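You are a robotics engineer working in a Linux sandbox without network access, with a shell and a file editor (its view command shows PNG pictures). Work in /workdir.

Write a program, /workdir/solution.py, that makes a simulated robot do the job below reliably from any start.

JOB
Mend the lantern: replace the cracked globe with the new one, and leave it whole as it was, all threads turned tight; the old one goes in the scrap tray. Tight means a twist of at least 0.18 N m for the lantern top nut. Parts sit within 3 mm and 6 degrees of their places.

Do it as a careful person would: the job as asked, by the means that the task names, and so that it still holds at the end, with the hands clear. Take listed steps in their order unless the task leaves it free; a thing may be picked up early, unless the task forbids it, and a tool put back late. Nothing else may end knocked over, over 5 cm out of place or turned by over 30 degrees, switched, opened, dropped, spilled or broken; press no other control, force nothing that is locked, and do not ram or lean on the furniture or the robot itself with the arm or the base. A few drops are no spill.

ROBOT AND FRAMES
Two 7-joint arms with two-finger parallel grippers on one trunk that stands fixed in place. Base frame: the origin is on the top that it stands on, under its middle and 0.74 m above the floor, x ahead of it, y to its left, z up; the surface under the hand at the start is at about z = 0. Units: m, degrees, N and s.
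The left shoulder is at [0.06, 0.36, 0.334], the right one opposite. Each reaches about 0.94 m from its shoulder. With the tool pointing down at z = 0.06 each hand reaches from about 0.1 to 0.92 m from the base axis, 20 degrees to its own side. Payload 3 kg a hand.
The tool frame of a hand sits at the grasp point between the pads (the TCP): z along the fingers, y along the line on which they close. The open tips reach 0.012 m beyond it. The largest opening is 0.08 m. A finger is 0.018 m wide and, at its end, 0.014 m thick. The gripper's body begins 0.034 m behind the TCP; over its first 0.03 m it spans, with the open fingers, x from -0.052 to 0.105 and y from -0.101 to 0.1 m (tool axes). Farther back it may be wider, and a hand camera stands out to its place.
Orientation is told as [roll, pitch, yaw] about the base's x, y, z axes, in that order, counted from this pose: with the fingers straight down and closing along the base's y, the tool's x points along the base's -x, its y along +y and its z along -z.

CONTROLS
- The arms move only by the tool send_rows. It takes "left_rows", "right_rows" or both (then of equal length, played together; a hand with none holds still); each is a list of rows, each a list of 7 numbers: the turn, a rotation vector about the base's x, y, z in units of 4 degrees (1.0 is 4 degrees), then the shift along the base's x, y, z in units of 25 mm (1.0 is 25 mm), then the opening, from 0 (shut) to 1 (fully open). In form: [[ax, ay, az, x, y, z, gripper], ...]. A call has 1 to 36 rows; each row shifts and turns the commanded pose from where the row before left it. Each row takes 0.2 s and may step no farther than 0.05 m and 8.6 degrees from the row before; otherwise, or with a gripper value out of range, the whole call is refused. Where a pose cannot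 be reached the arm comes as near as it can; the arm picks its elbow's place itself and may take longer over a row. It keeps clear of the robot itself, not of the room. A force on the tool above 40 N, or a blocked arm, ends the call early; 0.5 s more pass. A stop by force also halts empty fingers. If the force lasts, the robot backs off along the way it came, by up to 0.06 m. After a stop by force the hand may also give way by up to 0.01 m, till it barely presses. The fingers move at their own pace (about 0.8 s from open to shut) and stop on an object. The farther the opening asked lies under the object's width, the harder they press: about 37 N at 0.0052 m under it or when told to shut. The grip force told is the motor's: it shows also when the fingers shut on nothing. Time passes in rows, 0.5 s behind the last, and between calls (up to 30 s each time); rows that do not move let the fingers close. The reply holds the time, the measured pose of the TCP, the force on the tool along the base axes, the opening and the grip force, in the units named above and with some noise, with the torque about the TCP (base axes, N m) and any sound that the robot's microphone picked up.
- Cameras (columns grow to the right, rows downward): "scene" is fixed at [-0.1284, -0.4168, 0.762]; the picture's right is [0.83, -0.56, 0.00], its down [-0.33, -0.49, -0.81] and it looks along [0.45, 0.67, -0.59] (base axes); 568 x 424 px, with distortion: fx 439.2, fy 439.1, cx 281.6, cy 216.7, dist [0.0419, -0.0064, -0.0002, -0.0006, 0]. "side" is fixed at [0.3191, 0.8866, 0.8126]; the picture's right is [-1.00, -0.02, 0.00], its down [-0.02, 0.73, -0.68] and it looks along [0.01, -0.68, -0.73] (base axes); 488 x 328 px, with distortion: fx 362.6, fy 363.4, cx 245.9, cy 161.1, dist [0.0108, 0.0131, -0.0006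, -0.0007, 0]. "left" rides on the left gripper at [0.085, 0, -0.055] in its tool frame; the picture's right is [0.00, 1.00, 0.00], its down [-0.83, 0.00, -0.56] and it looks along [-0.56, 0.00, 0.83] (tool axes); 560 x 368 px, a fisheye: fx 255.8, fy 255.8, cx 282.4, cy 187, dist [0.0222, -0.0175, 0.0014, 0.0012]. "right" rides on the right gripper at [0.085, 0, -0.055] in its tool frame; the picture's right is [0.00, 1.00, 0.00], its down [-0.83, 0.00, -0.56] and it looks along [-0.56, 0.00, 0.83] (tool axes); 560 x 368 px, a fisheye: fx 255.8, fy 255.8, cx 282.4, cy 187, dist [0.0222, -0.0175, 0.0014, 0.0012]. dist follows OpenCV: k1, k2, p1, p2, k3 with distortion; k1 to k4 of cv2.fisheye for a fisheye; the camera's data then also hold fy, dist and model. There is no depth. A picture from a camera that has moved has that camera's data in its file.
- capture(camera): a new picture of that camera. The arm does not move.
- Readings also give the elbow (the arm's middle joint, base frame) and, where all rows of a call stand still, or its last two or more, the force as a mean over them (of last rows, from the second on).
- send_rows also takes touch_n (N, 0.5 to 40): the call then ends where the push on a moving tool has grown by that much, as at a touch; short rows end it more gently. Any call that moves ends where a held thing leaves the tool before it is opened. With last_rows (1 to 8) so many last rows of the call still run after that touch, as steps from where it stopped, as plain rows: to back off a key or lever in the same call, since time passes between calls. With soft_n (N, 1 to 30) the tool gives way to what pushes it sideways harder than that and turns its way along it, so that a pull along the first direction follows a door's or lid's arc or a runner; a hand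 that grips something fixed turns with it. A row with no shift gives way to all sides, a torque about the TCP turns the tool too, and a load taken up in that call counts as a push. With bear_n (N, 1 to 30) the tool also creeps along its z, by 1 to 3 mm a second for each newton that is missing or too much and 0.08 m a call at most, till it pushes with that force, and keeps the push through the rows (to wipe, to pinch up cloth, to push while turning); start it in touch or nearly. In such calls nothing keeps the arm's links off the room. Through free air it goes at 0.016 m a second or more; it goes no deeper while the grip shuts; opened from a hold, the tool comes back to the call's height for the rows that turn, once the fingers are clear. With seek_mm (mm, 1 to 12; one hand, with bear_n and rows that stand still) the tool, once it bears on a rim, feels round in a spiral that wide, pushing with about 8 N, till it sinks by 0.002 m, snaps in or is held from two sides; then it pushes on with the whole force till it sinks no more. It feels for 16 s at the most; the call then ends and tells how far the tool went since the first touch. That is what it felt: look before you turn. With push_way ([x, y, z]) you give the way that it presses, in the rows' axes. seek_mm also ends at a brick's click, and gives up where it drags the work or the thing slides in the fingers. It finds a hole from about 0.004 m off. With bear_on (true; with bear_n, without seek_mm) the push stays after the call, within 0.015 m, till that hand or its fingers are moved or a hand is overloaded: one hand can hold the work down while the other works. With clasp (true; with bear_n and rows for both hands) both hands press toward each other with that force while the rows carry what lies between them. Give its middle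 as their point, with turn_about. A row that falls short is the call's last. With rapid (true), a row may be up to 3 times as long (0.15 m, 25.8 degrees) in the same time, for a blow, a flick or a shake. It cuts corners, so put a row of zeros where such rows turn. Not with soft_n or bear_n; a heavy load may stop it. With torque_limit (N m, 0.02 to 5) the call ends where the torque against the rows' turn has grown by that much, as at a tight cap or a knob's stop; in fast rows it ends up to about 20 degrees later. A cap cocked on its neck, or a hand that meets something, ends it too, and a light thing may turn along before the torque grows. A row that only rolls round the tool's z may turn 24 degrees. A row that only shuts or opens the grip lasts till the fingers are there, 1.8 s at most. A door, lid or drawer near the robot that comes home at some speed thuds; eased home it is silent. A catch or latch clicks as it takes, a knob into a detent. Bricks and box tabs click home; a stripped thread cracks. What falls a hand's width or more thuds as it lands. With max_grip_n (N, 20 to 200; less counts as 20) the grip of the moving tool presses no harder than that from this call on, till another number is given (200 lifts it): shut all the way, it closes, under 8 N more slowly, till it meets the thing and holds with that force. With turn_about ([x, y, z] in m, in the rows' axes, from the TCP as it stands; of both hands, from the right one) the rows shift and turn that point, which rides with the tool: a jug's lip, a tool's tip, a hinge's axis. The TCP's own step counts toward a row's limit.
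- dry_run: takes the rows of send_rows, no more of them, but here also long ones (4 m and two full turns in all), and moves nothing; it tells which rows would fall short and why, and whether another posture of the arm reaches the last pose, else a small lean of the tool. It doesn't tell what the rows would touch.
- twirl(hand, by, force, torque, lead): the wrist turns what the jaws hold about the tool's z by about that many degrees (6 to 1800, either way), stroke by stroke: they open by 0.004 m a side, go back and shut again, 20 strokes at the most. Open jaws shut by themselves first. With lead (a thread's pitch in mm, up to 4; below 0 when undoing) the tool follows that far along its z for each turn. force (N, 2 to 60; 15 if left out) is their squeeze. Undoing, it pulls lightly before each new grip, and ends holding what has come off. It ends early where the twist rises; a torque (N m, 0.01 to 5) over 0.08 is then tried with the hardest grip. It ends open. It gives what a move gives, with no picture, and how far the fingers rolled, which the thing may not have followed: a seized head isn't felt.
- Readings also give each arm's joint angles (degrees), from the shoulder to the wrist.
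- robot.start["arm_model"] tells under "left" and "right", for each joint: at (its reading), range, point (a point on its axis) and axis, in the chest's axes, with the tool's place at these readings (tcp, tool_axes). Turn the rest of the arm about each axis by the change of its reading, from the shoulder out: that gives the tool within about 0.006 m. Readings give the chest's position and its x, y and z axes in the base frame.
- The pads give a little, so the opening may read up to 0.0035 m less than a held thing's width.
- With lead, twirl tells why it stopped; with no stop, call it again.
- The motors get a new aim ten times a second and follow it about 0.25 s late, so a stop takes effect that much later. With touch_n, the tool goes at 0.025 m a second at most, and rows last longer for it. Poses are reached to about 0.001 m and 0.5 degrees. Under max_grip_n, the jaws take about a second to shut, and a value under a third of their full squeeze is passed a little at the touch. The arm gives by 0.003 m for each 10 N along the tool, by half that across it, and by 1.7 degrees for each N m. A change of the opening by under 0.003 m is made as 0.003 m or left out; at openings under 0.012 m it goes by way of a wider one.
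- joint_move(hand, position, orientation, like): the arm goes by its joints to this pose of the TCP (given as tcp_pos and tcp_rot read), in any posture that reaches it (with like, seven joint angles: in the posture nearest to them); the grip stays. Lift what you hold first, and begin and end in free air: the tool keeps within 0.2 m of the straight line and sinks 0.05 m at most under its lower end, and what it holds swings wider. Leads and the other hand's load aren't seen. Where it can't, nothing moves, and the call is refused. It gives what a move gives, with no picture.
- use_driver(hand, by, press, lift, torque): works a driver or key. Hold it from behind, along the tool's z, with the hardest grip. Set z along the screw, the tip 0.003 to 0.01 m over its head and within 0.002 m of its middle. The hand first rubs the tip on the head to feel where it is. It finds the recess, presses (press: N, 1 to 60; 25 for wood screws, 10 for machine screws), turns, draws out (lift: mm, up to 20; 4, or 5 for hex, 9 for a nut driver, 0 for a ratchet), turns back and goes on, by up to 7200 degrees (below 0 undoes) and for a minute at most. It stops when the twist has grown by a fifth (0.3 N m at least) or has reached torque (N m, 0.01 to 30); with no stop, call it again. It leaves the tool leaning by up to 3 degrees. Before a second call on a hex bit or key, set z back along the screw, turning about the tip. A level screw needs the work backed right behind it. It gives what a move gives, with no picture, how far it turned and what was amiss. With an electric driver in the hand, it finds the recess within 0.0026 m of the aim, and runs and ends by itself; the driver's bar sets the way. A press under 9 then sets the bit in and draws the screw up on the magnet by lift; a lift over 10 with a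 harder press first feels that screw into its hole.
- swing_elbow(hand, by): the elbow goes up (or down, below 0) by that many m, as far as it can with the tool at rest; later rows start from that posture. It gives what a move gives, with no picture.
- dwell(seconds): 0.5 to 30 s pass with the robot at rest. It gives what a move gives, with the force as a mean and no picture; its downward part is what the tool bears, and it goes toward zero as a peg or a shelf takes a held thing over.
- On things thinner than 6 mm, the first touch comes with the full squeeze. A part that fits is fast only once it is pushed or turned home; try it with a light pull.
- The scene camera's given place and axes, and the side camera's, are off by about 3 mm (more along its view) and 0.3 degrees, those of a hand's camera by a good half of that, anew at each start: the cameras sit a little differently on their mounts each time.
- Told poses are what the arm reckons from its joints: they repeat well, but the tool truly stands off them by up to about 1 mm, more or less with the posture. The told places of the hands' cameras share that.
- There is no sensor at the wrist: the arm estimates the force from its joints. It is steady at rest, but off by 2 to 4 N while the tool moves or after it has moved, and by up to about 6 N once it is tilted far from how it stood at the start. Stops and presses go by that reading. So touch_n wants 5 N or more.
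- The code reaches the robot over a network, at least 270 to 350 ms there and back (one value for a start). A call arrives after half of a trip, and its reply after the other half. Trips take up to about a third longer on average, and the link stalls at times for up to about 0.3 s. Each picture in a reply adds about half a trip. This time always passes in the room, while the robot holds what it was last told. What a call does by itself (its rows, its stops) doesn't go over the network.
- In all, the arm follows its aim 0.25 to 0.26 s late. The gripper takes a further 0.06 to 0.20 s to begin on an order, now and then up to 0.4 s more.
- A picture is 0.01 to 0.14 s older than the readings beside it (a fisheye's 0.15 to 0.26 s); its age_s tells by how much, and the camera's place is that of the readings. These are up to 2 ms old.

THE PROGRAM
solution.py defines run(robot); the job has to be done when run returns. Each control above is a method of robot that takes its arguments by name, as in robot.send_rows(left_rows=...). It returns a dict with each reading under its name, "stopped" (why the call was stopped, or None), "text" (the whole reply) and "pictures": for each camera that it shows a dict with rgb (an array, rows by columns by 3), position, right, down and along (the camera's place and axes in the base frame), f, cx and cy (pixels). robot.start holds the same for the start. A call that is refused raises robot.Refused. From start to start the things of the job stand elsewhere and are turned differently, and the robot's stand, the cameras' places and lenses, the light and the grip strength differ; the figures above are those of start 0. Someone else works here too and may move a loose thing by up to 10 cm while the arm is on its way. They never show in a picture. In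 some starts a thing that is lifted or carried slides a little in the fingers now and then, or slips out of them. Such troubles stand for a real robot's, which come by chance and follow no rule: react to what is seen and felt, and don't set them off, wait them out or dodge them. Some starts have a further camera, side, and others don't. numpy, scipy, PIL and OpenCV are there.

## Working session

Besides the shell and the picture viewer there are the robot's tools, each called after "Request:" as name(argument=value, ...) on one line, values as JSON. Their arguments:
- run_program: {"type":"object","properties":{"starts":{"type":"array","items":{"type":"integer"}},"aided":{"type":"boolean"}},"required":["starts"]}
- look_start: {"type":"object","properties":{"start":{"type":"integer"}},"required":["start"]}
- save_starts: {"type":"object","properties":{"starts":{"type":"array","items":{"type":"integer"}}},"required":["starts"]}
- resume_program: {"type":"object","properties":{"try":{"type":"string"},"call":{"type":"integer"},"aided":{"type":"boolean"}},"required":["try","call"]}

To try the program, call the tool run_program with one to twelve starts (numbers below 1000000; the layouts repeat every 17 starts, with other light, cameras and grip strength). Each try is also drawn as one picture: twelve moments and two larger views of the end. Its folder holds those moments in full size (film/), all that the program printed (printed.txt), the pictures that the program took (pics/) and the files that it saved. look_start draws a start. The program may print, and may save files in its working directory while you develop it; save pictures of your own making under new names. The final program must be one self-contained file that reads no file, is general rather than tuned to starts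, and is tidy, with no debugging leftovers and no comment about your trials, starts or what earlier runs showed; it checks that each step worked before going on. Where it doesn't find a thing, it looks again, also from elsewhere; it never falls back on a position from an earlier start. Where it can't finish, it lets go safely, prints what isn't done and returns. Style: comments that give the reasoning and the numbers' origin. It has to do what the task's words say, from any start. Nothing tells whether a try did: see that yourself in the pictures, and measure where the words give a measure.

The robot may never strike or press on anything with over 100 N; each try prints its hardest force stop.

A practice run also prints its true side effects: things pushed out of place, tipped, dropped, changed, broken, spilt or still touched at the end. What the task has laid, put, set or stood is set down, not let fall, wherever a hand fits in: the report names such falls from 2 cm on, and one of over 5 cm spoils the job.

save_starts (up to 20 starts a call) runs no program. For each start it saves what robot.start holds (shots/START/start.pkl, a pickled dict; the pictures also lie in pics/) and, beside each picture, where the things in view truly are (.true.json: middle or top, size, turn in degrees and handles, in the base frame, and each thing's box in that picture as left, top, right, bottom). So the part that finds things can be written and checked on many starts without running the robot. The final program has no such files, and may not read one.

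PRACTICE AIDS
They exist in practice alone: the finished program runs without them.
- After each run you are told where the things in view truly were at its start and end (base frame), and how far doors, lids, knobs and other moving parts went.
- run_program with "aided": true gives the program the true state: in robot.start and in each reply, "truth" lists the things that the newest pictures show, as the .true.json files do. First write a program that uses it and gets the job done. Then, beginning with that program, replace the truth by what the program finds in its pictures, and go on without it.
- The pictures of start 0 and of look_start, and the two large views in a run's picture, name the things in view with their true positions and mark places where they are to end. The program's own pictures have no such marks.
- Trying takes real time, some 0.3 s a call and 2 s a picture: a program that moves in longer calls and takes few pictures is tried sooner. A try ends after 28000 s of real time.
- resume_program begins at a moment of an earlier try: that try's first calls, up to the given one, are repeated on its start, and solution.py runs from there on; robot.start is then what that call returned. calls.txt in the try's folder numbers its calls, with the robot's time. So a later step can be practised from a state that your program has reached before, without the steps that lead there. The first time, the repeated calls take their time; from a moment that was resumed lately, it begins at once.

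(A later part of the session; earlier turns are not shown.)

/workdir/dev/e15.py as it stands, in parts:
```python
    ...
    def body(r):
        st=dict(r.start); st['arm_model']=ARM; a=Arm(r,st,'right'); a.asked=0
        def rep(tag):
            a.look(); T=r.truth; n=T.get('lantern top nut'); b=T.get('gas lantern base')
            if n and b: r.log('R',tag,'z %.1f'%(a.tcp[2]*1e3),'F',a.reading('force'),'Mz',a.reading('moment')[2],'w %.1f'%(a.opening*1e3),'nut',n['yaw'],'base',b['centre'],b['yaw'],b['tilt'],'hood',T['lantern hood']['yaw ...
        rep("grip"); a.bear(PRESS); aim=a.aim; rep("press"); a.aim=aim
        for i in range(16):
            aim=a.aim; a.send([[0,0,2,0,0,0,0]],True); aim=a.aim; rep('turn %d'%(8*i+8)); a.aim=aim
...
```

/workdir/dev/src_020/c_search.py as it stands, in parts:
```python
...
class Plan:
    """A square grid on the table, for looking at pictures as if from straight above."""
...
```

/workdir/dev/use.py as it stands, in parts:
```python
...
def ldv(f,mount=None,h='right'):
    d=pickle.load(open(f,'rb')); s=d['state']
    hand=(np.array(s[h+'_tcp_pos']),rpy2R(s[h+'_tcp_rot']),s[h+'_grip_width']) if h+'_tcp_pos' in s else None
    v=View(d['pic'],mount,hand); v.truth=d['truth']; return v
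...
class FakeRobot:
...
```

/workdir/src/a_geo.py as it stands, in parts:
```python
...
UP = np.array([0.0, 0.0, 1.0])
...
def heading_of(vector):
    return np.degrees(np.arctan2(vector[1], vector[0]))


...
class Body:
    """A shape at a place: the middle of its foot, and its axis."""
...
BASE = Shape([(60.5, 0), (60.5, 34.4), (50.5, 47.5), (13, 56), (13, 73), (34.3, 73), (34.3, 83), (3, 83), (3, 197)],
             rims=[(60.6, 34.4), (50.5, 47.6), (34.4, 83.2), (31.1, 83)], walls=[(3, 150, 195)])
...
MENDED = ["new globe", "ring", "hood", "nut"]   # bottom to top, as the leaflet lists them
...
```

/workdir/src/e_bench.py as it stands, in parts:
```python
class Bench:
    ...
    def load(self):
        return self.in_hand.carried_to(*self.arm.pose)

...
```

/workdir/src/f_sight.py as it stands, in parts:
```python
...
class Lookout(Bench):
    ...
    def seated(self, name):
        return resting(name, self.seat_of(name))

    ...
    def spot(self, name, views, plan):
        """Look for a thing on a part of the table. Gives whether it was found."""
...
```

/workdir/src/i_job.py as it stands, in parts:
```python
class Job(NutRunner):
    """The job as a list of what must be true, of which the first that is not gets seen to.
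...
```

```bash
cd /workdir; cat src/f_sight.py src/g_hands.py
```

```text
RESTING = [0.01, 0.01, 0.6 * MM, 0, 0, 0]   # a fit's slack for a thing on its support; z for the arm's own error
ROLLING = [0.01, 0.01, 0.6 * MM, 0, 0, 0.25]   # for a tube on its side, which may also point anywhere
ON_ROD = [0.3 * MM, 0.3 * MM, 4 * MM, 0, 0, 0]   # for a part whose hole runs up and down the rod
AROUND = [0 * UP] + [5 * MM * level(heading) for heading in (0, 90, 180, 270)]

# What each thing looks like from above, as (cue, height, inner and outer radius, weight).
LOOKS = {
    "base": [("teal", 0.04, 0.04, 0.055, 1.0), ("teal", 0.03, 0.07, 0.08, -0.5)],
    "nut": [("yellow", 0.012, 0, 0.011, 1.0), ("yellow", 0.012, 0.025, 0.035, -1.0)],
    "hood": [("teal", 0.006, 0.008, 0.04, 1.0), ("teal", 0.006, 0.05, 0.06, -1.0)],
    "ring": [("grey", 0.021, 0.005, 0.02, 1.0), ("grey", 0.012, 0.04, 0.05, -1.0)],
    "old globe": [("soot", 0.035, 0, 0.026, 1.0), ("soot", 0.035, 0.06, 0.07, -1.0)],
    "new globe": [("line", 0.07, 0.0255, 0.028, 1.0), ("line", 0.07, 0, 0.021, -0.7),
                  ("line", 0.07, 0.033, 0.04, -0.5)],
    "lying globe": [("glass", 0.028, 0, 0.026, 1.0), ("glass", 0.028, 0.05, 0.06, -1.0)],
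}
# Where to look from, as (bearing, distance): the first four cover the middle of the table.
STATIONS = [(30, 0.51), (50, 0.4), (62, 0.6), (47, 0.67), (0, 0.4), (0, 0.65), (28, 0.76), (-30, 0.45), (80, 0.42)]
# Close looks at the lantern, as (height, twist, slant); the first, high one shows what stands round it.
ROUND_LANTERN = [(0.29, 0, 0), (0.245, -115, 0), (0.25, -45, 35), (0.24, -25, 0), (0.24, 65, 0), (0.24, 135, 0),
                 (0.25, 95, 30)]


class Lookout(Bench):
    """Finding things, and keeping track of them."""

    def look(self):
        view = self.arm.look()
        self.room.carve(view)
        return view

    def in_the_way(self, *but):
        return self.bodies(*but) + ([self.load] if self.held else [])

    @property
    def lantern(self):
        return self.things["base"].foot

    def lantern_parts(self):
        """What a fit of the lantern goes by: not the nut, whose height varies, nor a globe, which has play."""
        return ["base"] + [name for name in self.stack if name in ("ring", "hood")]

    def shift_lantern(self, foot):
        shift = foot - self.lantern
        for name in ["base", *self.stack]:
            self.things[name] = self.things[name].shifted(shift)

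    def seat_of(self, name):
        return self.lantern + PARTS[name].seat * UP

    def seated(self, name):
        return resting(name, self.seat_of(name))

    def in_tray(self, place):
        """Whether a place is over the tray's floor, however the tray is turned."""
        return "tray" in self.things and np.linalg.norm((place - self.things["tray"].foot)[:2]) < 0.06

    def survey(self):
        """Look the table over with both hands' cameras, and find the lantern, the tray and the new globe."""
        for picture in self.robot.start["pictures"].values():
            if picture.get("model") != "fisheye":
                self.room.carve(View(picture))
        self.go(*self.station(-15, 0.42, 0.42))
        views = [self.look()]
        self.change_arms()
        self.stack = ["old globe", *MENDED[1:]]
        self.things["base"] = Body(BASE, 0 * UP)
        self.things.update({name: self.seated(name) for name in self.stack})
        stations = self.tour([self.station(*station) for station in STATIONS])
        views += [view for _, view in zip(range(4), stations)]
        for name in ("base", "tray", "new globe"):
            while not self.spot(name, views, Plan()):
                views.append(next(stations, None))
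                if views[-1] is None:
                    raise Hopeless(f"the {name} is nowhere to be seen")
            body = self.things[name]
            self.room.forget(body.middle, body.shape.radius + 0.02)

    def tour(self, poses):
        """Pictures from those of these poses that the hand can get to."""
        for pose in poses:
            if self.rate(pose, 0, self.arm.opening) > 0 and self.go(*pose):
                yield self.look()

    def look_round(self, place):
        """Pictures from three sides over a place, from just above the tallest thing."""
        over = np.r_[place[:2], Room.TALLEST + 0.025]
        middle = self.arm.bearing(over) + self.arm.mid_twist
        return self.tour([(over, tool_axes(middle + twist)) for twist in (0, 110, -110)])

    def search(self):
        """Find the missing thing: near where it last was, or else anywhere on the table."""
        name, views = self.missing, []
        last = self.things[name].middle
        for tour, plan in ((self.look_round(last), Plan(last, 0.2)),
                           (self.tour([self.station(*station) for station in STATIONS]), Plan())):
            for view in tour:
                views.append(view)
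                if len(views) > 1 and self.spot(name, views[-4:], plan):
                    self.missing = None
                    return
        raise Hopeless(f"the {name} is nowhere to be seen")

    def guesses(self, name, views, plan):
        """Where and how a thing may be, by its colours, as (bodies, slack) to fit. Colour places a
        see-through tube only roughly, so its outline is first slid to the likeliest place."""
        def places(look):
            return [place + TRAY_FLOOR * self.in_tray(place) * UP
                    for _, place in plan.peaks(plan.score(views, LOOKS[look]), 0.3)]

        def slid(bodies):
            return sorted((scan(views, body, self.in_the_way(name)) for body in bodies), key=lambda one: -one[0])

        if name == "base":
            parts = [self.things[part] for part in self.lantern_parts()]
            return [([body.shifted(place - self.lantern) for body in parts], RESTING) for place in places(name)]
        upright = [resting(name, place) for place in places(name)]
        if name == "old globe":
            upright = [body for _, body in slid(upright)]
        guesses = [([body], RESTING) for body in upright]
        if "globe" in name:
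            lying = [resting(name, place, heading) for heading in range(0, 180, 12)
                     for place in places("lying globe" if name == "new globe" else name)[:3]]
            guesses += [([body], ROLLING) for _, body in slid(lying)[:4]]
        if all(PARTS[part].seat < PARTS[name].seat for part in self.stack if part != name):
            dropped_on = self.seated(name).shifted(THREAD_LENGTH * UP * (name == "nut"))
            guesses.append(([dropped_on], RESTING if "globe" in name else ON_ROD))
        return guesses

    def spot(self, name, views, plan):
        """Look for a thing on a part of the table. Gives whether it was found."""
        if name == "tray":
            middle = find_tray(views)
            if middle is not None:
                self.things[name] = Body(TRAY, middle)
            return middle is not None
        others = self.in_the_way(name, *(["base", *self.stack] if name == "base" else []))
        fits = [fit(views, bodies, slack, others=others, reaches=(12, 8, 4, 2.5, 2))
                for bodies, slack in self.guesses(name, views, plan)]
        found = max(fits, key=lambda one: one.weight, default=None)
        if found is None or found.weight < 2:
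            return False
        if name == "base":
            self.shift_lantern(found.body.foot)
        else:
            dropped_on = bool(found.body.middle[2] > 0.08)
            self.things[name] = found.body
            self.stack = [part for part in self.stack if part != name] + [name] * dropped_on
            self.askew = self.askew or dropped_on   # it may have caught on an edge
        return True

    def lose(self, name):
        self.missing = name
        raise Unfinished(f"the {name} is not where it was")

    def sight_lantern(self, view):
        names = self.lantern_parts()
        found = best_fit([view], [self.things[name].shifted(-self.lantern[2] * UP) for name in names], RESTING, AROUND,
                         others=self.in_the_way(*names), reaches=(12, 6, 3, 2))
        if not found.sure():
            self.lose("base")
        self.shift_lantern(found.body.foot)

    def sight(self, name, view, slack=RESTING):
        """Fit a part anew, near where it should be."""
        body = self.things[name]
        found = best_fit([view], [body], ROLLING if body.lying else slack, AROUND,
                         others=self.in_the_way(name), reaches=(12, 6, 3, 2))
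        if not found.sure():
            self.lose(name)
        self.things[name] = found.body
        return found.body

    def calibrate(self):
        """Find how the working hand's camera truly sits. Seen from all sides and at a slant, the
        lantern only stands in one and the same place if the camera's error is allowed for."""
        arm = self.arm
        middle = arm.bearing(self.lantern) + arm.mid_twist
        views = list(self.tour([(self.lantern + height * UP, tool_axes(middle + twist, slant))
                                for height, twist, slant in ROUND_LANTERN]))
        if len(views) < 3:
            raise NoWay("the hand cannot get round the lantern")
        names = self.lantern_parts()
        found = fit(views, [self.things[name] for name in names], RESTING, others=self.in_the_way(*names),
                    reaches=(12, 8, 4, 2.5, 2, 2), mount=arm.mount)
        if not found.sure():
            arm.mount.error = np.zeros(6)
            self.lose("base")
        arm.mount.known = True
        self.shift_lantern(found.body.foot)
# Where to try next when a part comes down on an edge, in mm forward and sideways from the hand:
# once more as it is, then on a grid as fine as a hole's lead-in (some 1.3 mm). One camera judges
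# sideways twice as well as along its view, so the grid is longer that way.
PECKS = [(0, 0), (0, 0), (1.3, 0), (-1.3, 0), (0, 1.3), (0, -1.3), (2.6, 0), (-2.6, 0),
         (1.6, 1.5), (-1.6, -1.5), (1.6, -1.5), (-1.6, 1.5), (3.9, 0), (-3.9, 0), (0, 2.7), (0, -2.7)]
# Where a load may have slid to between the pads, in mm forward and up.
SLIDES = [(0, 0), (0, -4), (4, 0), (-4, 0), (4, -4), (-4, -4)]


class Handler(Lookout):
    """Taking parts up and setting them down."""

    def __init__(self, robot):
        super().__init__(robot)
        self.fumbled = False   # the load must be set down and taken anew
        self.misfit = None     # the name of a part that did not go into its seat

    @property
    def slant(self):
        """The hand's slant at which its load stands upright."""
        return np.degrees(np.arctan2(self.in_hand.axis[0], -self.in_hand.axis[2]))

    @property
    def level_axes(self):
        """Forward, along the jaws' line of closing, and up."""
        across = self.arm.axes[:, 1]
        return np.column_stack([np.cross(across, UP), across, UP])

    def clear_of_rod(self, height):
        """How far something at this height on the lantern must rise to be well over the rod."""
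        return max(ROD_TOP + 0.022 - height, 0.03)

    def grips(self, name, slants):
        body = self.things[name]
        return [(body.at(PARTS[name].grip), tool_axes(heading, slant))
                for slant in slants for heading in self.arm.headings(body.foot)]

    def look_over(self, name, grips):
        """Open over a part and see where exactly it is; gives the TCP's place for the grip."""
        arm, on_lantern = self.arm, name in self.stack
        arm.asked = min(PARTS[name].width + 0.026, 0.08)
        rise = max(0.05, on_lantern * self.clear_of_rod(grips[0][0][2] - 0.012))
        place, _ = self.hover(grips, rise, arm.asked, ["base", *self.stack] if on_lantern else [name])
        expected, view = self.things[name], self.look()
        if on_lantern:
            self.sight_on_lantern(name, view)
        else:
            self.sight(name, view)
        return place + self.things[name].middle - expected.middle

    def sight_on_lantern(self, name, view):
        """Fit the lantern and its top part; gives how high that stands over its seat. The new
        globe's rim does not show against the pale gallery, but the gallery holds it within 3 mm."""
        self.sight_lantern(view)
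        if name != "new globe":
            self.sight(name, view, RESTING if name == "old globe" else ON_ROD)
        return self.things[name].foot[2] - self.seat_of(name)[2]

    def close_on(self, name, place, force=None):
        """Come straight down round a part and close. The pads give, so a right grip reads up to
        3.5 mm under the part's width."""
        self.move(np.r_[place[:2], self.arm.aim[0][2]])
        self.move(place, step=5 * MM, touch_n=8)
        self.arm.grip(0, force or PARTS[name].force)
        if abs(self.arm.opening - PARTS[name].width + MM) > 3 * MM:
            raise Unfinished(f"the fingers missed the {name}")

    def take_up(self, name):
        """Note how the gripped part sits in the hand, and lift it clear."""
        arm, on_lantern = self.arm, name in self.stack
        body = self.things.pop(name).seen_from(*arm.pose)
        self.stack = [part for part in self.stack if part != name]
        self.askew, self.fumbled = self.askew and not on_lantern, False
        # The jaws have centred and squared it across their line of closing.
        self.in_hand = Body(body.shape, body.foot * [1, 0, 1], body.axis * [1, 0, 1])
        self.held, self.held_width = name, arm.opening
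        self.sight_load(self.look(), [2 * MM, MM, MM], SLIDES[:1])
        self.rise(self.clear_of_rod(self.load.foot[2]) if on_lantern else 0.03, step=6 * MM)

    def sight_load(self, view, slack=(3 * MM, MM, 3 * MM), slides=SLIDES):
        """Fit the load anew; it may have slid to any side between the pads."""
        axes = self.level_axes
        found = best_fit([view], [self.load], [*slack, 0, 0, 0], [axes @ [x, 0, z] * MM for x, z in slides],
                         frame=axes, others=self.bodies(), reaches=(8, 4, 2.5, 2))
        if found.sure():
            self.in_hand = found.body.seen_from(*self.arm.pose)

    def bring(self, foot, rise, ignore=()):
        """Hold the load upright, `rise` over a place for its foot, and look at both."""
        landings = [tool_axes(heading, self.slant) for heading in self.arm.headings(foot)]
        self.hover([(foot - axes @ self.in_hand.foot, axes) for axes in landings], rise, self.arm.opening, ignore)
        view = self.look()
        self.sight_load(view)
        return view

    def lower(self, foot):
        """Bring the load over a place and down until it touches; gives how high over the place that was."""
        arm = self.arm
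        place = foot - arm.aim[1] @ self.in_hand.foot
        self.move(np.r_[place[:2], arm.aim[0][2]])
        self.check(arm.move(place - 5 * MM * UP, step=2 * MM, touch_n=6), touch=True)
        return self.load.foot[2] - foot[2]

    def let_go(self, height, rise=0.05):
        """Open, leaving the load on a support of this height, and rise from it."""
        name, body = self.held, self.load
        self.arm.grip(self.held_width + 0.025)
        self.held, self.things[name] = None, Body(PARTS[name].shape, np.r_[body.foot[:2], height])
        self.rise(rise)

    def set_down(self, foot):
        """Stand the load on the level place under it. A touch that comes too early is tried again,
        since the force's reading wavers; if it stays, something is in the way."""
        name = self.held
        if not any(self.lower(foot) < 8 * MM for _ in range(3)):
            raise Unfinished(f"the {name} met something on its way down")
        self.let_go(foot[2])
        self.sight(name, self.look())

    def put_aside(self):
        for spot in self.free_spots(self.in_hand.shape.radius, self.lantern):
            try:
                self.bring(spot, 0.03)
            except NoWay:
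                continue
            return self.set_down(spot)
        raise NoWay(f"there is no room for the {self.held}")

    def scrap(self):
        """Stand the old globe in the middle of the tray, if the tray's floor still shows all round it."""
        middle = self.things["tray"].foot + TRAY_FLOOR * UP
        view = self.bring(middle, 0.05, ["tray"])
        floor = middle + 0.04 * np.array([level(heading) for heading in range(0, 360, 10)])
        floor = floor[view.visible(floor, [Body(SOLID_GLOBE, self.load.foot, self.load.axis)])]
        if len(floor) and sample(colours(view)["yellow"], view.project(floor)).mean() < 0.7:
            self.lose("tray")
        self.set_down(middle)

    def seat(self):
        """Put the load on the lantern. It is let go only where it has sunk to its seat's height:
        on an edge it would stand at least 4 mm higher."""
        name = self.held
        loose = THREAD_LENGTH * (name == "nut")
        rise = self.clear_of_rod(self.seat_of(name)[2] + loose)
        self.sight_lantern(self.bring(self.seat_of(name) + loose * UP, rise, ["base", *self.stack]))
        foot = self.seat_of(name) + loose * UP
        for peck in PECKS:
            if abs(self.lower(foot + self.level_axes[:, :2] @ peck * MM)) < 2.2 * MM:
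                break
            self.rise(4 * MM)
            self.sight_load(self.look())
        else:
            # If a fresh grip has not helped either, the fault lies with the part underneath.
            self.askew = self.misfit == name and bool(self.stack)
            self.misfit, self.fumbled = name, True
            raise Unfinished(f"the {name} does not go into its seat")
        self.stack.append(name)
        self.misfit, self.askew = None, True
        self.let_go(foot[2], max(0.05, self.clear_of_rod(self.arm.tcp[2] - 0.012)))
        self.things[name] = self.seated(name).shifted(loose * UP)
        if abs(self.sight_on_lantern(name, self.look()) - loose) > 3 * MM:
            raise Unfinished(f"the {name} sits askew")
        self.things[name], self.askew = self.seated(name).shifted(loose * UP), False
```

```bash
cd /workdir; cat src/h_nut.py src/i_job.py; cat dev/t16.py dev/full.py dev/trace.py dev/proxy.py
```

```text
PITCH = MM
TIGHT = 0.18          # N m, as the task asks
PRESS = 20            # N; the lantern is so light that without a press it would turn with the nut
TURNING_GRIP = 18.5 * MM   # the TCP over the nut's foot: the pads may slide 5 mm before they meet the hood


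class NutRunner(Handler):
    """Undoing and tightening the nut, in strokes of the wrist that press the lantern onto the table."""

    def __init__(self, robot):
        super().__init__(robot)
        self.tight = False

    def sweep(self):
        """The ends of the widest range of headings in which the hand is free to turn the nut."""
        place, headings = self.seat_of("nut") + PARTS["nut"].grip * UP, self.arm.headings(self.lantern)
        free = [self.rate((place, tool_axes(heading)), 0.04, 0.04, ["base", *self.stack]) > 0 for heading in headings]
        labels, count = ndimage.label(free)
        widest = max((headings[labels == label] for label in range(1, count + 1)), key=len, default=[])
        if len(widest) < 7:
            raise NoWay("the hand has no room to turn the nut")
        return widest[0], widest[-1]

    def sight_nut(self, heading):
        """Look at the nut from just over it; gives how far it stands over its seat, to about 1 mm."""
        self.arm.asked = 0.042
        if not self.go(self.seat_of("nut") + 0.06 * UP, tool_axes(heading)):
            raise NoWay("the hand cannot get over the nut")
        return self.sight_on_lantern("nut", self.look())

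    def grip_nut(self, height, force):
        """Close on the rod's axis, with the TCP so high over the nut's foot."""
        self.close_on("nut", np.r_[self.lantern[:2], self.things["nut"].foot[2] + height], force)

    def release_nut(self):
        self.check(self.arm.bear(0))
        self.arm.grip(0.042)
        self.rise(0.04)

    def stroke(self, degrees):
        self.check(self.arm.bear(PRESS) or self.arm.bear(PRESS, degrees, PITCH * degrees / 360))

    def ease(self, degrees, force):
        """Turn by a few degrees under the press. Where the nut resists, the pads slip round it and
        so slide down, which takes the press away; then the grip is first taken anew."""
        arm = self.arm
        if arm.tcp[2] < self.things["nut"].foot[2] + TURNING_GRIP - 2.5 * MM:
            self.check(arm.bear(0))
            arm.grip(0.032)
            self.grip_nut(TURNING_GRIP, force)
            self.check(arm.bear(PRESS))
        self.check(arm.bear(PRESS, degrees))

    def break_loose(self):
        """The pads may slip by 30 degrees before they bite, and the thread binds over 30 more."""
        self.grip_nut(TURNING_GRIP, 200)
        self.check(self.arm.bear(PRESS))
        for _ in range(12):
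            self.ease(7, 200)
        self.release_nut()

    def nut_is_free(self):
        """Lift the nut a little and see whether the lantern stays behind; if not, set both back."""
        lift, names = 6 * MM, self.lantern_parts()
        self.rise(lift, step=2 * MM)
        found = best_fit([self.look()], [self.things[name] for name in names], ON_ROD, [0 * UP, lift * UP],
                         others=self.bodies(*names), reaches=(6, 3, 2))
        if found.sure(0.45) and found.body.foot[2] - self.lantern[2] < lift / 2:
            return True
        self.rise(-lift, step=2 * MM)
        self.release_nut()
        return False

    def take_nut_off(self):
        """Undo what is left of the thread and a turn more; after that, half a turn at a
        time. More would be no better: a nut that is turned on and on over the thread's end binds."""
        first, last = self.sweep()
        self.tight = False
        left = THREAD_LENGTH - max(self.sight_nut(first), 0)
        if left > THREAD_LENGTH - 2 * MM:
            self.break_loose()
            self.sight_nut(first)
        for degrees in (360 * (left / PITCH + 1) if left > MM else 0, 180, 180, 180):
            strokes = int(np.ceil(degrees / (last - first)))
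            for _ in range(strokes):
                self.grip_nut(TURNING_GRIP, 200)
                self.stroke(degrees / strokes)
                self.release_nut()
                self.sight_nut(first)
            self.grip_nut(PARTS["nut"].grip, 200)
            if self.nut_is_free():
                self.things["nut"] = Body(NUT, self.arm.tcp - PARTS["nut"].grip * UP)
                return self.take_up("nut")
            self.sight_nut(first)
        raise Unfinished("the nut does not come off")

    def turn_home(self, degrees, twists):
        """Turn the nut on in small steps; gives the twist at which it came to its stop, or None.

        The twist's reading wavers by 0.1 N m, too much to go by alone. But when the nut stops, the
        pads ride up on its corners, which opens the jaws by about 1 mm and takes some 0.4 N m. Should
        the lantern turn along instead, the twist stays high, and a mean of six readings shows it."""
        arm = self.arm
        self.check(arm.bear(PRESS))
        widths = [arm.opening]
        twists.append(arm.reading("moment")[2])
        for _ in range(int(degrees / 7)):
            self.ease(-7, 32)
            widths.append(arm.opening)
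            twists.append(arm.reading("moment")[2])
            latest = np.array(twists[-min(len(widths), 6):]) - np.median(twists[:40])
            riding = widths[-1] > min(widths) + 0.7 * MM and latest.max() > TIGHT
            if riding or latest.sum() / 6 > TIGHT + 0.05:
                return latest.max()
        return None

    def tighten(self):
        """Run the nut down, in long strokes while it is over 2 mm from its seat, until two strokes
        in a row have met its stop. The squeeze is kept to 32 N, so that at the stop the pads slip
        before the lantern does."""
        (first, last), twists, stops = self.sweep(), [], []
        for _ in range(int(12 * 360 / (last - first))):
            height = self.sight_nut(last)
            if len(stops) == 2:
                break
            self.grip_nut(TURNING_GRIP, 32)
            if height > 2 * MM and not stops:
                self.stroke(first - last)
            else:
                twist = self.turn_home(last - first, twists)
                stops = stops + [twist] if twist else []
            self.release_nut()
        self.tight = len(stops) == 2 and height < 2.5 * MM
        if not self.tight:
            self.askew = True
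            raise Unfinished("the nut does not run down to its seat")
        print(f"The nut is tight: it stood a twist of {stops[0]:.2f} and then of {stops[1]:.2f} N m.")
class Job(NutRunner):
    """The job as a list of what must be true, of which the first that is not gets seen to.
    So after a slip, or when a thing was moved, the work goes on from how things then stand."""

    def __init__(self, robot):
        super().__init__(robot)
        self.surveyed = self.inspected = False
        self.trouble = None      # what went wrong in the last step
        self.troubles = []       # all that went wrong so far, in words
        self.wrong_arm = False   # the working arm has found no way
        self.changes = 0

    @property
    def scrapped(self):
        return "old globe" in self.things and self.in_tray(self.things["old globe"].middle)

    @property
    def sound(self):
        """Whether all that is on the lantern may stay there."""
        return self.stack == MENDED[:len(self.stack)] and not self.askew

    def next_step(self):
        if self.trouble:
            return self.back_off
        if not self.surveyed:
            return self.survey
        if self.missing:
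            return self.search
        if self.wrong_arm:
            return self.put_aside if self.held else self.change_arms
        if not self.arm.mount.known:
            return self.calibrate
        if self.held == "old globe":
            return self.scrap
        if self.held:
            due = self.sound and self.scrapped and self.held == MENDED[len(self.stack)]
            well_held = abs(self.slant - PARTS[self.held].slant) < 8 and not self.fumbled
            return self.seat if due and well_held else self.put_aside
        if self.stack[-1:] == ["nut"] and not self.sound:
            return self.take_nut_off
        if not (self.sound and self.scrapped and self.stack == MENDED):
            return self.pick
        if not self.tight:
            return self.tighten
        return None if self.inspected else self.inspect

    def survey(self):
        super().survey()
        self.surveyed = True

    def change_arms(self):
        self.changes += 1
        if self.changes > 6:
            raise Hopeless("neither arm finds a way")
        super().change_arms()
        self.wrong_arm = False

    def pick(self):
        """Take the next part: off the lantern, for the tray, or for the lantern. Where there is no
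        room for its proper grip, any other will do to bring it into the open."""
        name = self.stack[-1] if not self.sound else MENDED[len(self.stack)] if self.scrapped else "old globe"
        try:
            place = self.look_over(name, self.grips(name, [PARTS[name].slant]))
        except NoWay:
            if name in self.stack:
                raise
            place = self.look_over(name, self.grips(name, {-15, 0, 15, 30} - {PARTS[name].slant}))
        self.close_on(name, place)
        self.take_up(name)

    def back_off(self):
        """After a mishap: let go of anything that is not the load, and get clear of the rod."""
        arm, trouble, self.trouble = self.arm, self.trouble, None
        self.wrong_arm = self.wrong_arm or isinstance(trouble, NoWay)
        if arm.tcp[2] < 0.3:
            if not self.held:
                arm.bear(0)
                arm.grip(arm.opening + 0.016)
            lowest = min(arm.tcp[2] - 0.012, self.load.foot[2] if self.held else 1.0)
            self.rise(self.clear_of_rod(lowest) if np.linalg.norm((arm.tcp - self.lantern)[:2]) < 0.06 else 0.03)

    def inspect(self):
        """A last look at the old globe in the tray, and at the lantern from clear above."""
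        self.look_over("old globe", self.grips("old globe", [0, 25, 45]))
        over = self.lantern + (ROD_TOP + 0.1) * UP
        self.hover([(over, tool_axes(heading)) for heading in self.arm.headings(over)], 0, self.arm.opening)
        self.sight_lantern(self.look())
        self.inspected = True

    def work(self):
        """A run without a mishap takes 20 steps; a mishap adds up to 6."""
        for _ in range(90):
            step = self.next_step()
            if step is None:
                return
            self.chosen = []
            try:
                step()
            except Unfinished as trouble:
                if self.troubles.count(str(trouble)) == 4:
                    raise Hopeless(f"again and again {trouble}") from trouble
                print(f"Trying again: {trouble}.")
                self.troubles.append(str(trouble))
                self.trouble = trouble
                self.shunned += self.chosen
        raise Hopeless("too much went wrong")

    def give_up(self, reason):
        """Set any load down, on a free place or else straight below, and say what is left to do."""
        for step in (self.back_off, self.put_aside, self.set_down_here):
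            try:
                if self.held or step == self.back_off:
                    step()
            except Unfinished as trouble:
                print(f"While stopping: {trouble}.")
        left = [f"the {name} is not on the lantern" for name in MENDED if name not in self.stack]
        left += ["the old globe is not in the tray"] * (not self.scrapped) + ["the nut is not tight"] * (not self.tight)
        print(f"Not done, as {reason}: {'; '.join(left) or 'the last check is missing'}.")

    def set_down_here(self):
        self.lower(self.load.foot * [1, 1, 0])
        self.let_go(self.load.foot[2], 0.1)


def run(robot):
    job = Job(robot)
    try:
        job.work()
        print("Done: the lantern is whole with the new globe, and the old globe is in the tray.")
    except Hopeless as reason:
        job.give_up(reason)
exec(open('/workdir/dev/use.py').read())
import time
_fit=fit
def fit(*a,**k):
    f=_fit(*a,**k); print('    ',f.body.sole*1e3,'lying %d'%heading_of(f.body.axis) if f.body.lying else 'up','share %.2f n %d w %.1f'%(f.share,f.count,f.weight)); return f
def side(f):
    d=pickle.load(open(f,'rb')); s=d['state']; return min(('left','right'),key=lambda h:np.linalg.norm(np.array(s[h+'_tcp_pos'])-d['pic']['position']))
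def test(run,s,ns,name,plan):
    j=Job(FakeRobot(pickle.load(open(f'/workdir/shots/{s%17}/start.pkl','rb'))))
    fs=['/workdir/runs/%s/v%04d.pkl'%(run,n) for n in ns]; V=[ldv(f,None,side(f)) for f in fs]; T=V[-1].truth
    j.things['base']=Body(BASE,np.array(T['gas lantern base']['centre'])*[1,1,0]); j.things['tray']=Body(TRAY,np.array(T['scrap tray']['centre'])*[1,1,0])
    j.stack=['ring']; j.things['ring']=j.seated('ring')
    t=time.time(); print(run,ns,name,'true',T[{'old globe':'cracked globe'}.get(name,name)]['centre']); print('  ->',j.spot(name,V,plan),'%.1fs'%(time.time()-t))
if __name__=='__main__':
    test('025_start34',34,[680,688],'old globe',Plan((0.27,-0.06),0.2))
    test('018_start12',12,[5,12,16,20,24],'new globe',Plan())
_run=run
_next=Job.next_step
def _ns(s):
    st=_next(s); r=_R[0]
    r.log('STEP',getattr(st,'__name__',None),s.arm.side,'held',s.held,'stack',s.stack,'trouble',repr(s.trouble),{n:np.round(b.foot*1e3,1).tolist() for n,b in s.things.items()})
    return st
Job.next_step=_ns
_lower=Job.lower
def _lw(s,foot):
    h=_lower(s,foot); _R[0].log('LOWER',s.held,'%.1f'%(h*1e3),'in_hand',s.in_hand.foot*1e3); return h
Job.lower=_lw
_sn=Job.sight_nut
def _snn(s,h):
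    x=_sn(s,h); T=_R[0].truth
    _R[0].log('NUT %.2f'%(x*1e3),*(['true %.1f'%(T['lantern top nut']['centre'][2]*1e3-193.5),'yaw nut %d hood %d base %d'%(T['lantern top nut']['yaw'],T['lantern hood']['yaw'],T['gas lantern base']['yaw']),T['gas lantern base']['centre'][:2]] if 'lantern top nut' in T and 'gas lantern base' in T else [])); return x
Job.sight_nut=_snn
def run(robot):
    traced(robot,_run)
_fit=fit; _R=[None]
def fit(views,bodies,slack,*a,**k):
    f=_fit(views,bodies,slack,*a,**k); nm={id(v):n for n,v in globals().items() if isinstance(v,Shape)}
    if _R[0]: _R[0].log('   fit',[nm.get(id(b.shape)) for b in bodies],'dof',int(np.count_nonzero(slack)),'share %.2f'%f.share,f.count,'at',f.body.foot*1e3,'d',(f.body.foot-bodies[0].foot)*1e3,'tilt',np.degrees(f.body.axis[:2]),'sd',f.spread[:3]*1e3)
    if _R[0]: _F.append(dict(views=[getattr(v,'n',None) for v in views],shapes=[nm.get(id(b.shape)) for b in f.bodies],poses=[(b.foot,b.axis) for b in f.bodies],slack=list(slack),share=f.share,mount=views[0].mount.error.copy(),others=[(nm.get(id(b.shape)),b.foot,b.axis) for b in k.get('others',())]))
    return f
_F=[]
_look=Arm.look
def _lk(s):
    v=_look(s); v.n=_R[0].n; return v
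Arm.look=_lk
import traceback as _tb
def traced(robot,body):
    r=Proxy(robot); _R[0]=r
    try: body(r)
    except Exception as e: r.log(_tb.format_exc()); print('EXC',repr(e)[:300])
    _pk.dump(_F,open('fits.pkl','wb'))
# ---- development only: records calls, pictures and truth ----
import pickle as _pk, time as _time
class Proxy:
    def __init__(s,r):
        s._r=r; s.start=r.start; s.Refused=r.Refused; s.truth={}; s.n=0; s.last=dict(r.start); s.f=open('log.txt','w'); s.tag=''; s._note(r.start); s.fresh={}
    def _note(s,rep):
        s.last.update({k:v for k,v in rep.items() if k.startswith(('left_','right_')) or k=='t'})
        s.fresh={th['name']:th for th in (rep.get('truth') or []) if 'centre' in th}
        s.truth.update(s.fresh)
    def log(s,*a): print(*a,file=s.f,flush=True)
    def __getattr__(s,name):
        def f(**k):
            s.n+=1
            try: rep=getattr(s._r,name)(**k)
            except Exception as e: s.log(s.n,name,'EXC',repr(e)); raise
            s._note(rep); l=s.last
            h=k.get('hand') or k.get('camera') or ('left' if 'left_rows' in k else 'right')
            opts={a:b for a,b in k.items() if not a.endswith('_rows') and a not in('hand','like','position','orientation')}
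            extra=' | '.join(x for x in rep['text'].split('\n') if not x.startswith(('left_','right_','chest','t:')) and 'joints allow' not in x and 'stops so far' not in x)
            if name=='capture':
                _pk.dump(dict(pic=rep['pictures'][h],state={a:b for a,b in l.items() if a not in('pictures','arm_model','truth')},truth=dict(s.truth),fresh=s.fresh),open(f'v{s.n:04d}.pkl','wb'))
                s.log(s.n,'capture',h,{n.split()[-1] if 'globe' not in n else n[:3]:(*[round(x*1e3) for x in t['centre']],int(t['yaw']),t['tilt']) for n,t in s.fresh.items() if n not in('leaflet','potted parsley')})
            elif name=='dry_run': s.log(s.n,'dry',extra[:200])
            else: s.log(s.n,f"t{l['t']}",name,h[0],len(k.get(h+'_rows',[])),opts or '',l[h+'_tcp_pos'],l[h+'_tcp_rot'],'F',l[h+'_force'],'Mz',l[h+'_moment'][2],'w',l[h+'_grip_width'],l[h+'_grip_force'],'q',[round(x) for x in l[h+'_joint angles']],extra[:260])
            return rep
        return f
np.set_printoptions(precision=2,suppress=True,linewidth=200)
```

```bash
cd /workdir; python3 dev/lint.py; ls shots/12 shots/12/pics; ls runs | tail -40; cat dev/use.py; cat dev/t12.py; cat dev/short.py
```

```text
unused sole
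shots/12:
pics
start.pkl

shots/12/pics:
000_left.json
000_left.png
000_left.true.json
000_right.json
000_right.png
000_right.true.json
000_scene.json
000_scene.png
000_scene.true.json
000_side.json
000_side.png
000_side.true.json
012_start2
012_start3
012_start4
012_start6
012_start8
012_start9
013_start0
014_start0
015_start0
016_start0
018_start12
018_start14
018_start3
018_start5
019_start0
019_start14
019_start3
019_start5
020_start0
020_start14
020_start3
020_start5
021_start5
022_start5
023_start34
023_start35
023_start36
023_start38
023_start39
023_start40
023_start41
023_start42
023_start43
023_start44
023_start45
023_start48
024_start48
025_start34
025_start36
025_start48
import glob,pickle,os
_src=''.join(open(f).read()+'\n\n' for f in sorted(glob.glob('/workdir/src/[a-y]_*.py')))
exec(compile(_src,'src','exec'),globals())
np.set_printoptions(precision=2,suppress=True,linewidth=200)
def rpy2R(rpy): return Rotation.from_euler('xyz',rpy,degrees=True).as_matrix()@FINGERS_DOWN
def ldv(f,mount=None,h='right'):
    d=pickle.load(open(f,'rb')); s=d['state']
    hand=(np.array(s[h+'_tcp_pos']),rpy2R(s[h+'_tcp_rot']),s[h+'_grip_width']) if h+'_tcp_pos' in s else None
    v=View(d['pic'],mount,hand); v.truth=d['truth']; return v
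def overlay(v,bodies,others=(),sc=3,pad=12,reach=2,size=None):
    px=[];fo=[]
    for b in bodies:
        p,w,k=outline_points(v,b,[*bodies,*others])
        if len(p): px.append(v.project(p)); f,a,c=find_edges(v,p,w,k,reach); fo.append((np.linalg.norm(f-px[-1],axis=1)<0.8)&(c>6))
    if not px: return cv2.resize(v.rgb[:,:,::-1].astype(np.uint8),(size or 400,size or 400))
    px=np.concatenate(px); ok=np.concatenate(fo); lo=np.maximum(px.min(0)-pad,0).astype(int); hi=(px.max(0)+pad).astype(int)
    im=v.rgb[lo[1]:hi[1],lo[0]:hi[0],::-1].astype(np.uint8)
    if size: sc=size/max(im.shape[:2])
    im=cv2.resize(im,None,fx=sc,fy=sc,interpolation=cv2.INTER_CUBIC)
    for p,o in zip(px,ok): cv2.circle(im,tuple(np.round(((p-lo+0.5)*sc-0.5)*16).astype(int)),20,(0,255,0) if o else (0,0,255),-1,cv2.LINE_AA,4)
    return im
def tile(ims,cols,out='/workdir/dev/a.png'):
    H=max(i.shape[0] for i in ims); W=max(i.shape[1] for i in ims)
    ims=[cv2.copyMakeBorder(i,0,H-i.shape[0],0,W-i.shape[1],0) for i in ims]
    while len(ims)%cols: ims.append(ims[0]*0)
    cv2.imwrite(out,np.vstack([np.hstack(ims[i:i+cols]) for i in range(0,len(ims),cols)]))
class FakeRobot:
    def __init__(s,start): s.start=start
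def replay(run,start,upto=10**9,side='right'):
    """A Job with the room carved from a run's pictures."""
    st=pickle.load(open(f'/workdir/shots/{start%17}/start.pkl','rb')); j=Job(FakeRobot(st))
    for p in st['pictures'].values():
        if p.get('model')!='fisheye': j.room.carve(View(p))
    for f in sorted(glob.glob(f'/workdir/runs/{run}/v*.pkl')):
        if int(f[-8:-4])>upto: break
        d=pickle.load(open(f,'rb')); s=d['state']; h=min(('left','right'),key=lambda h:np.linalg.norm(np.array(s[h+'_tcp_pos'])-d['pic']['position']))
        j.room.carve(ldv(f,None,h)); j.arm.readings.update(s)
    j.arm.aim=j.arm.pose
    for n,k,sh in(('base','gas lantern base',BASE),('new globe','new globe',NEW_GLOBE),('tray','scrap tray',TRAY)):
        t=d['truth'][k]; j.things[n]=Body(sh,np.array(t['centre'])*[1,1,0]); j.room.forget(j.things[n].foot,sh.radius+0.025)
    return j
def show_room(j):
    j.room.gap(np.zeros((1,3))); H=((j.room.gaps<0)*j.room.points[...,2]).max(2)
    return cv2.resize(cv2.applyColorMap((H/0.28*255).astype(np.uint8)[::-1,::-1],cv2.COLORMAP_JET),None,fx=5,fy=5,interpolation=0)
exec(open('/workdir/dev/use.py').read())
for run,s in [('012_start%d'%s,s) for s in (0,1,2,3,4,6,8,9,10,11,13,14)]+[('018_start5',5)]:
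    try: j=replay(run,s,70)
    except Exception as e: print(s,repr(e)); continue
    j.arm,j.other=j.other,j.arm; j.arm.aim=j.arm.pose
    out=[]
    for slant in (45,30,15,0):
        out.append('%d:'%slant+''.join('.' if r<0 else str(min(int(r*5),9)) for r in [j.rate(p,0.05,0.08,['new globe']) for p in j.grips('new globe',[slant])]))
    j.stack=[]
    print(s,j.arm.side,*out,'sweep',np.diff(j.sweep()))
import sys,re
L=open(f'/workdir/runs/{sys.argv[1]}/log.txt').read().split('\n'); pat=sys.argv[2] if len(sys.argv)>2 else '.'
lo=int(sys.argv[3]) if len(sys.argv)>3 else 0; hi=int(sys.argv[4]) if len(sys.argv)>4 else 10**9; n=0
import os
keep=os.environ.get('T','base|nut')
for l in L:
    if l[:1].isdigit(): n=int(l.split()[0])
    if not lo<=n<=hi or not re.search(pat,l): continue
    if ' capture ' in l: l=l.split()[0]+'   '+' '.join(re.findall(r"'(?:%s)': \(.*?\)"%keep,l)).replace("'",'')
    l=re.sub(r"; the commanded pose.*| \(right hand\)|send_rows r|'| sd \[.*|tilt \[0\. 0\.\]",'',l)
    if not os.environ.get('Q'): l=re.sub(r" q \[.*?\]",'',l)
    print(re.sub(r'\s+',' ',l)[:200])
```

Request:
look_start(start=12)

```text
t: 0.0
left_tcp_pos: [0.4081, 0.4605, 0.3913]
left_tcp_rot: [0.0, 0.0, 0.0]
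left_force: [0.1, 0.0, -0.2]
left_moment: [0.01, 0.01, 0.01]
left_grip_width: 0.08
left_grip_force: 0.1
left_joint angles: [-18.6, -35.5, 2.1, 143.6, 1.3, 71.9, -17.3]
left_elbow: [-0.049, 0.32, 0.639]
right_tcp_pos: [0.568, 0.0744, 0.3586]
right_tcp_rot: [0.0, 0.0, 0.0]
right_force: [0.0, 0.0, 0.0]
right_moment: [0.0, 0.0, 0.0]
right_grip_width: 0.08
right_grip_force: 0.1
right_joint angles: [36.6, 20.8, 4.7, 86.4, -1.7, 72.8, 41.5]
right_elbow: [0.2082, -0.2418, 0.6001]
chest position: [-0.0, -0.0001, 0.3341]
chest axes: [[1.0, 0.0, 0.0], [0.0, 1.0, 0.0], [0.0, 0.0, 1.0]]
pictures: runs/026_start12/pics/000_scene.png, runs/026_start12/pics/000_right.png, runs/026_start12/pics/000_left.png, runs/026_start12/pics/000_side.png
```

View /workdir/runs/026_start12/pics/000_scene.png

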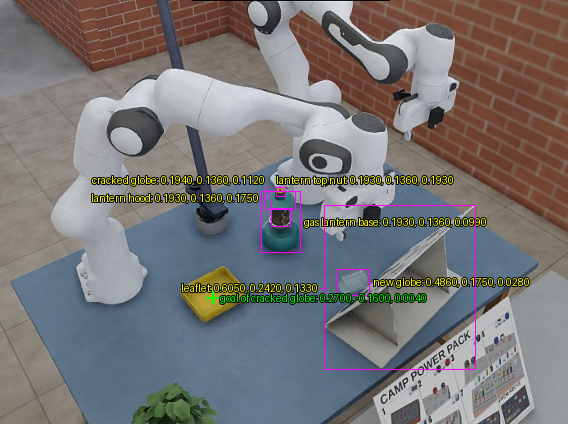

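View /workdir/runs/026_start12/pics/000_right.png

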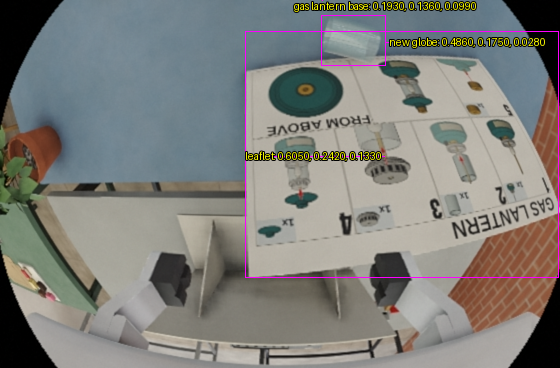

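```bash
cd /workdir; python3 - <<'E'
import json
for c in ('scene','right'):
    d=json.load(open(f'shots/12/pics/000_{c}.true.json'))
    for t in d if isinstance(d,list) else d.get('things',d): print(c,t)
E
ls runs/018_start12/v*.pkl | head -30
```

```text
scene {'name': 'gas lantern base', 'centre': [0.193, 0.136, 0.099], 'size': [0.12, 0.12, 0.197], 'yaw': -149.0, 'tilt': 0, 'foot_top_z': [0.0, 0.197], 'box': [261, 191, 300, 252]}
scene {'name': 'new globe', 'centre': [0.486, 0.175, 0.028], 'size': [0.056, 0.056, 0.07], 'yaw': -11.0, 'tilt': 90, 'foot_top_z': [-0.007, 0.063], 'box': [337, 269, 369, 295]}
scene {'name': 'vent ring', 'centre': [0.194, 0.136, 0.152], 'size': [0.058, 0.058, 0.021], 'yaw': -150.0, 'tilt': 0, 'foot_top_z': [0.141, 0.162]}
scene {'name': 'lantern hood', 'centre': [0.193, 0.136, 0.175], 'size': [0.088, 0.088, 0.025], 'yaw': -149.0, 'tilt': 0, 'foot_top_z': [0.162, 0.187], 'box': [265, 191, 295, 209]}
scene {'name': 'lantern top nut', 'centre': [0.193, 0.136, 0.193], 'size': [0.026, 0.025, 0.013], 'yaw': -149.0, 'tilt': 0, 'foot_top_z': [0.187, 0.2], 'box': [276, 187, 285, 196]}
scene {'name': 'cracked globe', 'centre': [0.194, 0.136, 0.112], 'size': [0.056, 0.056, 0.07], 'yaw': -150.0, 'tilt': 0, 'foot_top_z': [0.077, 0.147], 'box': [271, 208, 290, 226]}
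scene {'name': 'scrap tray', 'top': [0.27, -0.16, 0.004], 'size': [0.14, 0.12], 'yaw': -90.0}
scene {'name': 'leaflet', 'centre': [0.605, 0.242, 0.133], 'size': [0.42, 0.193, 0.265], 'yaw': -81.0, 'tilt': 0, 'foot_top_z': [0.0, 0.265], 'box': [324, 205, 475, 369]}
right {'name': 'gas lantern base', 'centre': [0.193, 0.136, 0.099], 'size': [0.12, 0.12, 0.197], 'yaw': -149.0, 'tilt': 0, 'foot_top_z': [0.0, 0.197], 'box': [294, -105, 351, -92]}
right {'name': 'new globe', 'centre': [0.486, 0.175, 0.028], 'size': [0.056, 0.056, 0.07], 'yaw': -11.0, 'tilt': 90, 'foot_top_z': [-0.007, 0.063], 'box': [321, 15, 385, 65]}
right {'name': 'vent ring', 'centre': [0.194, 0.136, 0.152], 'size': [0.058, 0.058, 0.021], 'yaw': -150.0, 'tilt': 0, 'foot_top_z': [0.141, 0.162]}
right {'name': 'lantern hood', 'centre': [0.193, 0.136, 0.175], 'size': [0.088, 0.088, 0.025], 'yaw': -149.0, 'tilt': 0, 'foot_top_z': [0.162, 0.187]}
right {'name': 'lantern top nut', 'centre': [0.193, 0.136, 0.193], 'size': [0.026, 0.025, 0.013], 'yaw': -149.0, 'tilt': 0, 'foot_top_z': [0.187, 0.2]}
right {'name': 'cracked globe', 'centre': [0.194, 0.136, 0.112], 'size': [0.056, 0.056, 0.07], 'yaw': -150.0, 'tilt': 0, 'foot_top_z': [0.077, 0.147]}
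right {'name': 'scrap tray', 'top': [0.27, -0.16, 0.004], 'size': [0.14, 0.12], 'yaw': -90.0}
right {'name': 'leaflet', 'centre': [0.605, 0.242, 0.133], 'size': [0.42, 0.193, 0.265], 'yaw': -81.0, 'tilt': 0, 'foot_top_z': [0.0, 0.265], 'box': [245, 31, 558, 277]}
runs/018_start12/v0005.pkl
runs/018_start12/v0012.pkl
runs/018_start12/v0016.pkl
runs/018_start12/v0020.pkl
runs/018_start12/v0024.pkl
runs/018_start12/v0028.pkl
runs/018_start12/v0032.pkl
runs/018_start12/v0039.pkl
```

```bash
cd /workdir; cat > dev/t17.py <<'E'
exec(open('/workdir/dev/use.py').read())
import time,sys
_fit=fit; W=[]
def fit(*a,**k):
    f=_fit(*a,**k); W.append(f); return f
def side(f):
    d=pickle.load(open(f,'rb')); s=d['state']; return min(('left','right'),key=lambda h:np.linalg.norm(np.array(s[h+'_tcp_pos'])-d['pic']['position']))
def survey_test(run,s,counts=(5,)):
    j=Job(FakeRobot(pickle.load(open(f'/workdir/shots/{s%17}/start.pkl','rb'))))
    fs=sorted(glob.glob(f'/workdir/runs/{run}/v*.pkl'))[:max(counts)]; V=[ldv(f,None,side(f)) for f in fs]; T=V[-1].truth
    for c in counts:
        j.things={}; j.stack=["old globe", *MENDED[1:]]; j.things["base"]=Body(BASE,0*UP); j.things.update({n:j.seated(n) for n in j.stack})
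        out=[]
        for name,key in (('base','gas lantern base'),('new globe','new globe')):
            W.clear(); t=time.time(); ok=j.spot(name,V[:c],Plan()); true=np.array(T[key]['centre'])
            W.sort(key=lambda f:-f.weight)
            d=[np.linalg.norm((f.body.middle-true)[:2])*1e3 for f in W]
            wrong=[f.weight for f,x in zip(W,d) if x>12]
            out.append('%s %s w %.1f sh %.2f off %.1f %s wrong %.1f (%.1fs)'%(name,ok,W[0].weight,W[0].share,d[0],'L%d'%heading_of(W[0].body.axis) if W[0].body.lying else 'U',max(wrong,default=-9),time.time()-t))
        print(run,c,*out,sep=' | ',flush=True)
if __name__=='__main__':
    survey_test('018_start12',12,(5,6,7,8))
    for s in (34,35,36,38,39,40,41,42,43,44,45,48): survey_test('023_start%d'%s,s)
    for s in (10,13,14): survey_test('012_start%d'%s,s)
E
python3 dev/t17.py
```

```text
018_start12 | 5 | base True w 4.4 sh 0.54 off 2.1 U wrong -3.7 (1.5s) | new globe False w 1.9 sh 0.52 off 6.5 L78 wrong -0.0 (7.2s)
018_start12 | 6 | base True w 4.4 sh 0.54 off 2.1 U wrong -4.1 (1.7s) | new globe False w 1.3 sh 0.48 off 6.5 L78 wrong -9.0 (8.1s)
018_start12 | 7 | base True w 4.4 sh 0.54 off 2.1 U wrong -4.1 (1.9s) | new globe False w 1.3 sh 0.47 off 6.5 L78 wrong -9.0 (9.7s)
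018_start12 | 8 | base True w 4.1 sh 0.52 off 1.3 U wrong -4.7 (2.2s) | new globe False w 1.0 sh 0.46 off 6.4 L77 wrong -9.0 (10.4s)
023_start34 | 5 | base True w 2.5 sh 0.48 off 1.3 U wrong -1.8 (1.3s) | new globe True w 3.3 sh 0.71 off 2.9 U wrong -9.0 (5.0s)
023_start35 | 5 | base True w 7.7 sh 0.63 off 3.2 U wrong 0.2 (1.5s) | new globe True w 4.5 sh 0.90 off 2.4 U wrong 1.1 (6.3s)
023_start36 | 5 | base True w 6.0 sh 0.59 off 3.2 U wrong -2.4 (1.5s) | new globe True w 4.8 sh 0.81 off 4.3 U wrong 0.1 (6.3s)
023_start38 | 5 | base True w 6.2 sh 0.59 off 1.6 U wrong -2.6 (1.4s) | new globe True w 2.0 sh 0.63 off 1.7 U wrong 0.3 (5.8s)
023_start39 | 5 | base True w 4.1 sh 0.56 off 4.8 U wrong -3.0 (1.3s) | new globe True w 5.5 sh 0.86 off 5.4 U wrong 0.2 (6.6s)
023_start40 | 5 | base True w 7.1 sh 0.62 off 2.5 U wrong -2.5 (1.6s) | new globe True w 2.7 sh 0.65 off 2.6 U wrong 0.4 (6.4s)
023_start41 | 5 | base True w 7.6 sh 0.62 off 2.3 U wrong -2.2 (1.7s) | new globe True w 2.4 sh 0.66 off 3.5 U wrong -0.0 (5.0s)
023_start42 | 5 | base True w 7.0 sh 0.61 off 1.7 U wrong -1.6 (1.6s) | new globe True w 6.5 sh 0.97 off 1.4 U wrong 1.2 (6.7s)
023_start43 | 5 | base True w 8.3 sh 0.65 off 1.1 U wrong -2.8 (1.5s) | new globe True w 2.6 sh 0.62 off 1.0 U wrong 0.2 (6.0s)
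023_start44 | 5 | base True w 5.6 sh 0.58 off 1.6 U wrong -0.0 (1.3s) | new globe False w 1.2 sh 0.55 off 3.0 U wrong 0.8 (6.4s)
023_start45 | 5 | base True w 7.0 sh 0.62 off 1.0 U wrong -2.0 (1.4s) | new globe True w 3.0 sh 0.73 off 1.0 U wrong 0.5 (6.5s)
023_start48 | 5 | base True w 5.4 sh 0.57 off 3.2 U wrong -3.5 (1.4s) | new globe False w 1.5 sh 0.55 off 4.2 U wrong 0.7 (5.7s)
012_start10 | 5 | base True w 9.6 sh 0.67 off 1.9 U wrong -2.3 (1.5s) | new globe True w 3.7 sh 0.75 off 2.1 U wrong 1.4 (6.5s)
012_start13 | 5 | base True w 8.0 sh 0.64 off 3.1 U wrong -3.7 (1.2s) | new globe True w 5.7 sh 0.87 off 3.3 U wrong -0.0 (5.0s)
012_start14 | 5 | base True w 8.7 sh 0.66 off 0.9 U wrong -4.2 (1.4s) | new globe True w 5.6 sh 0.91 off 1.2 U wrong 0.9 (5.9s)
```

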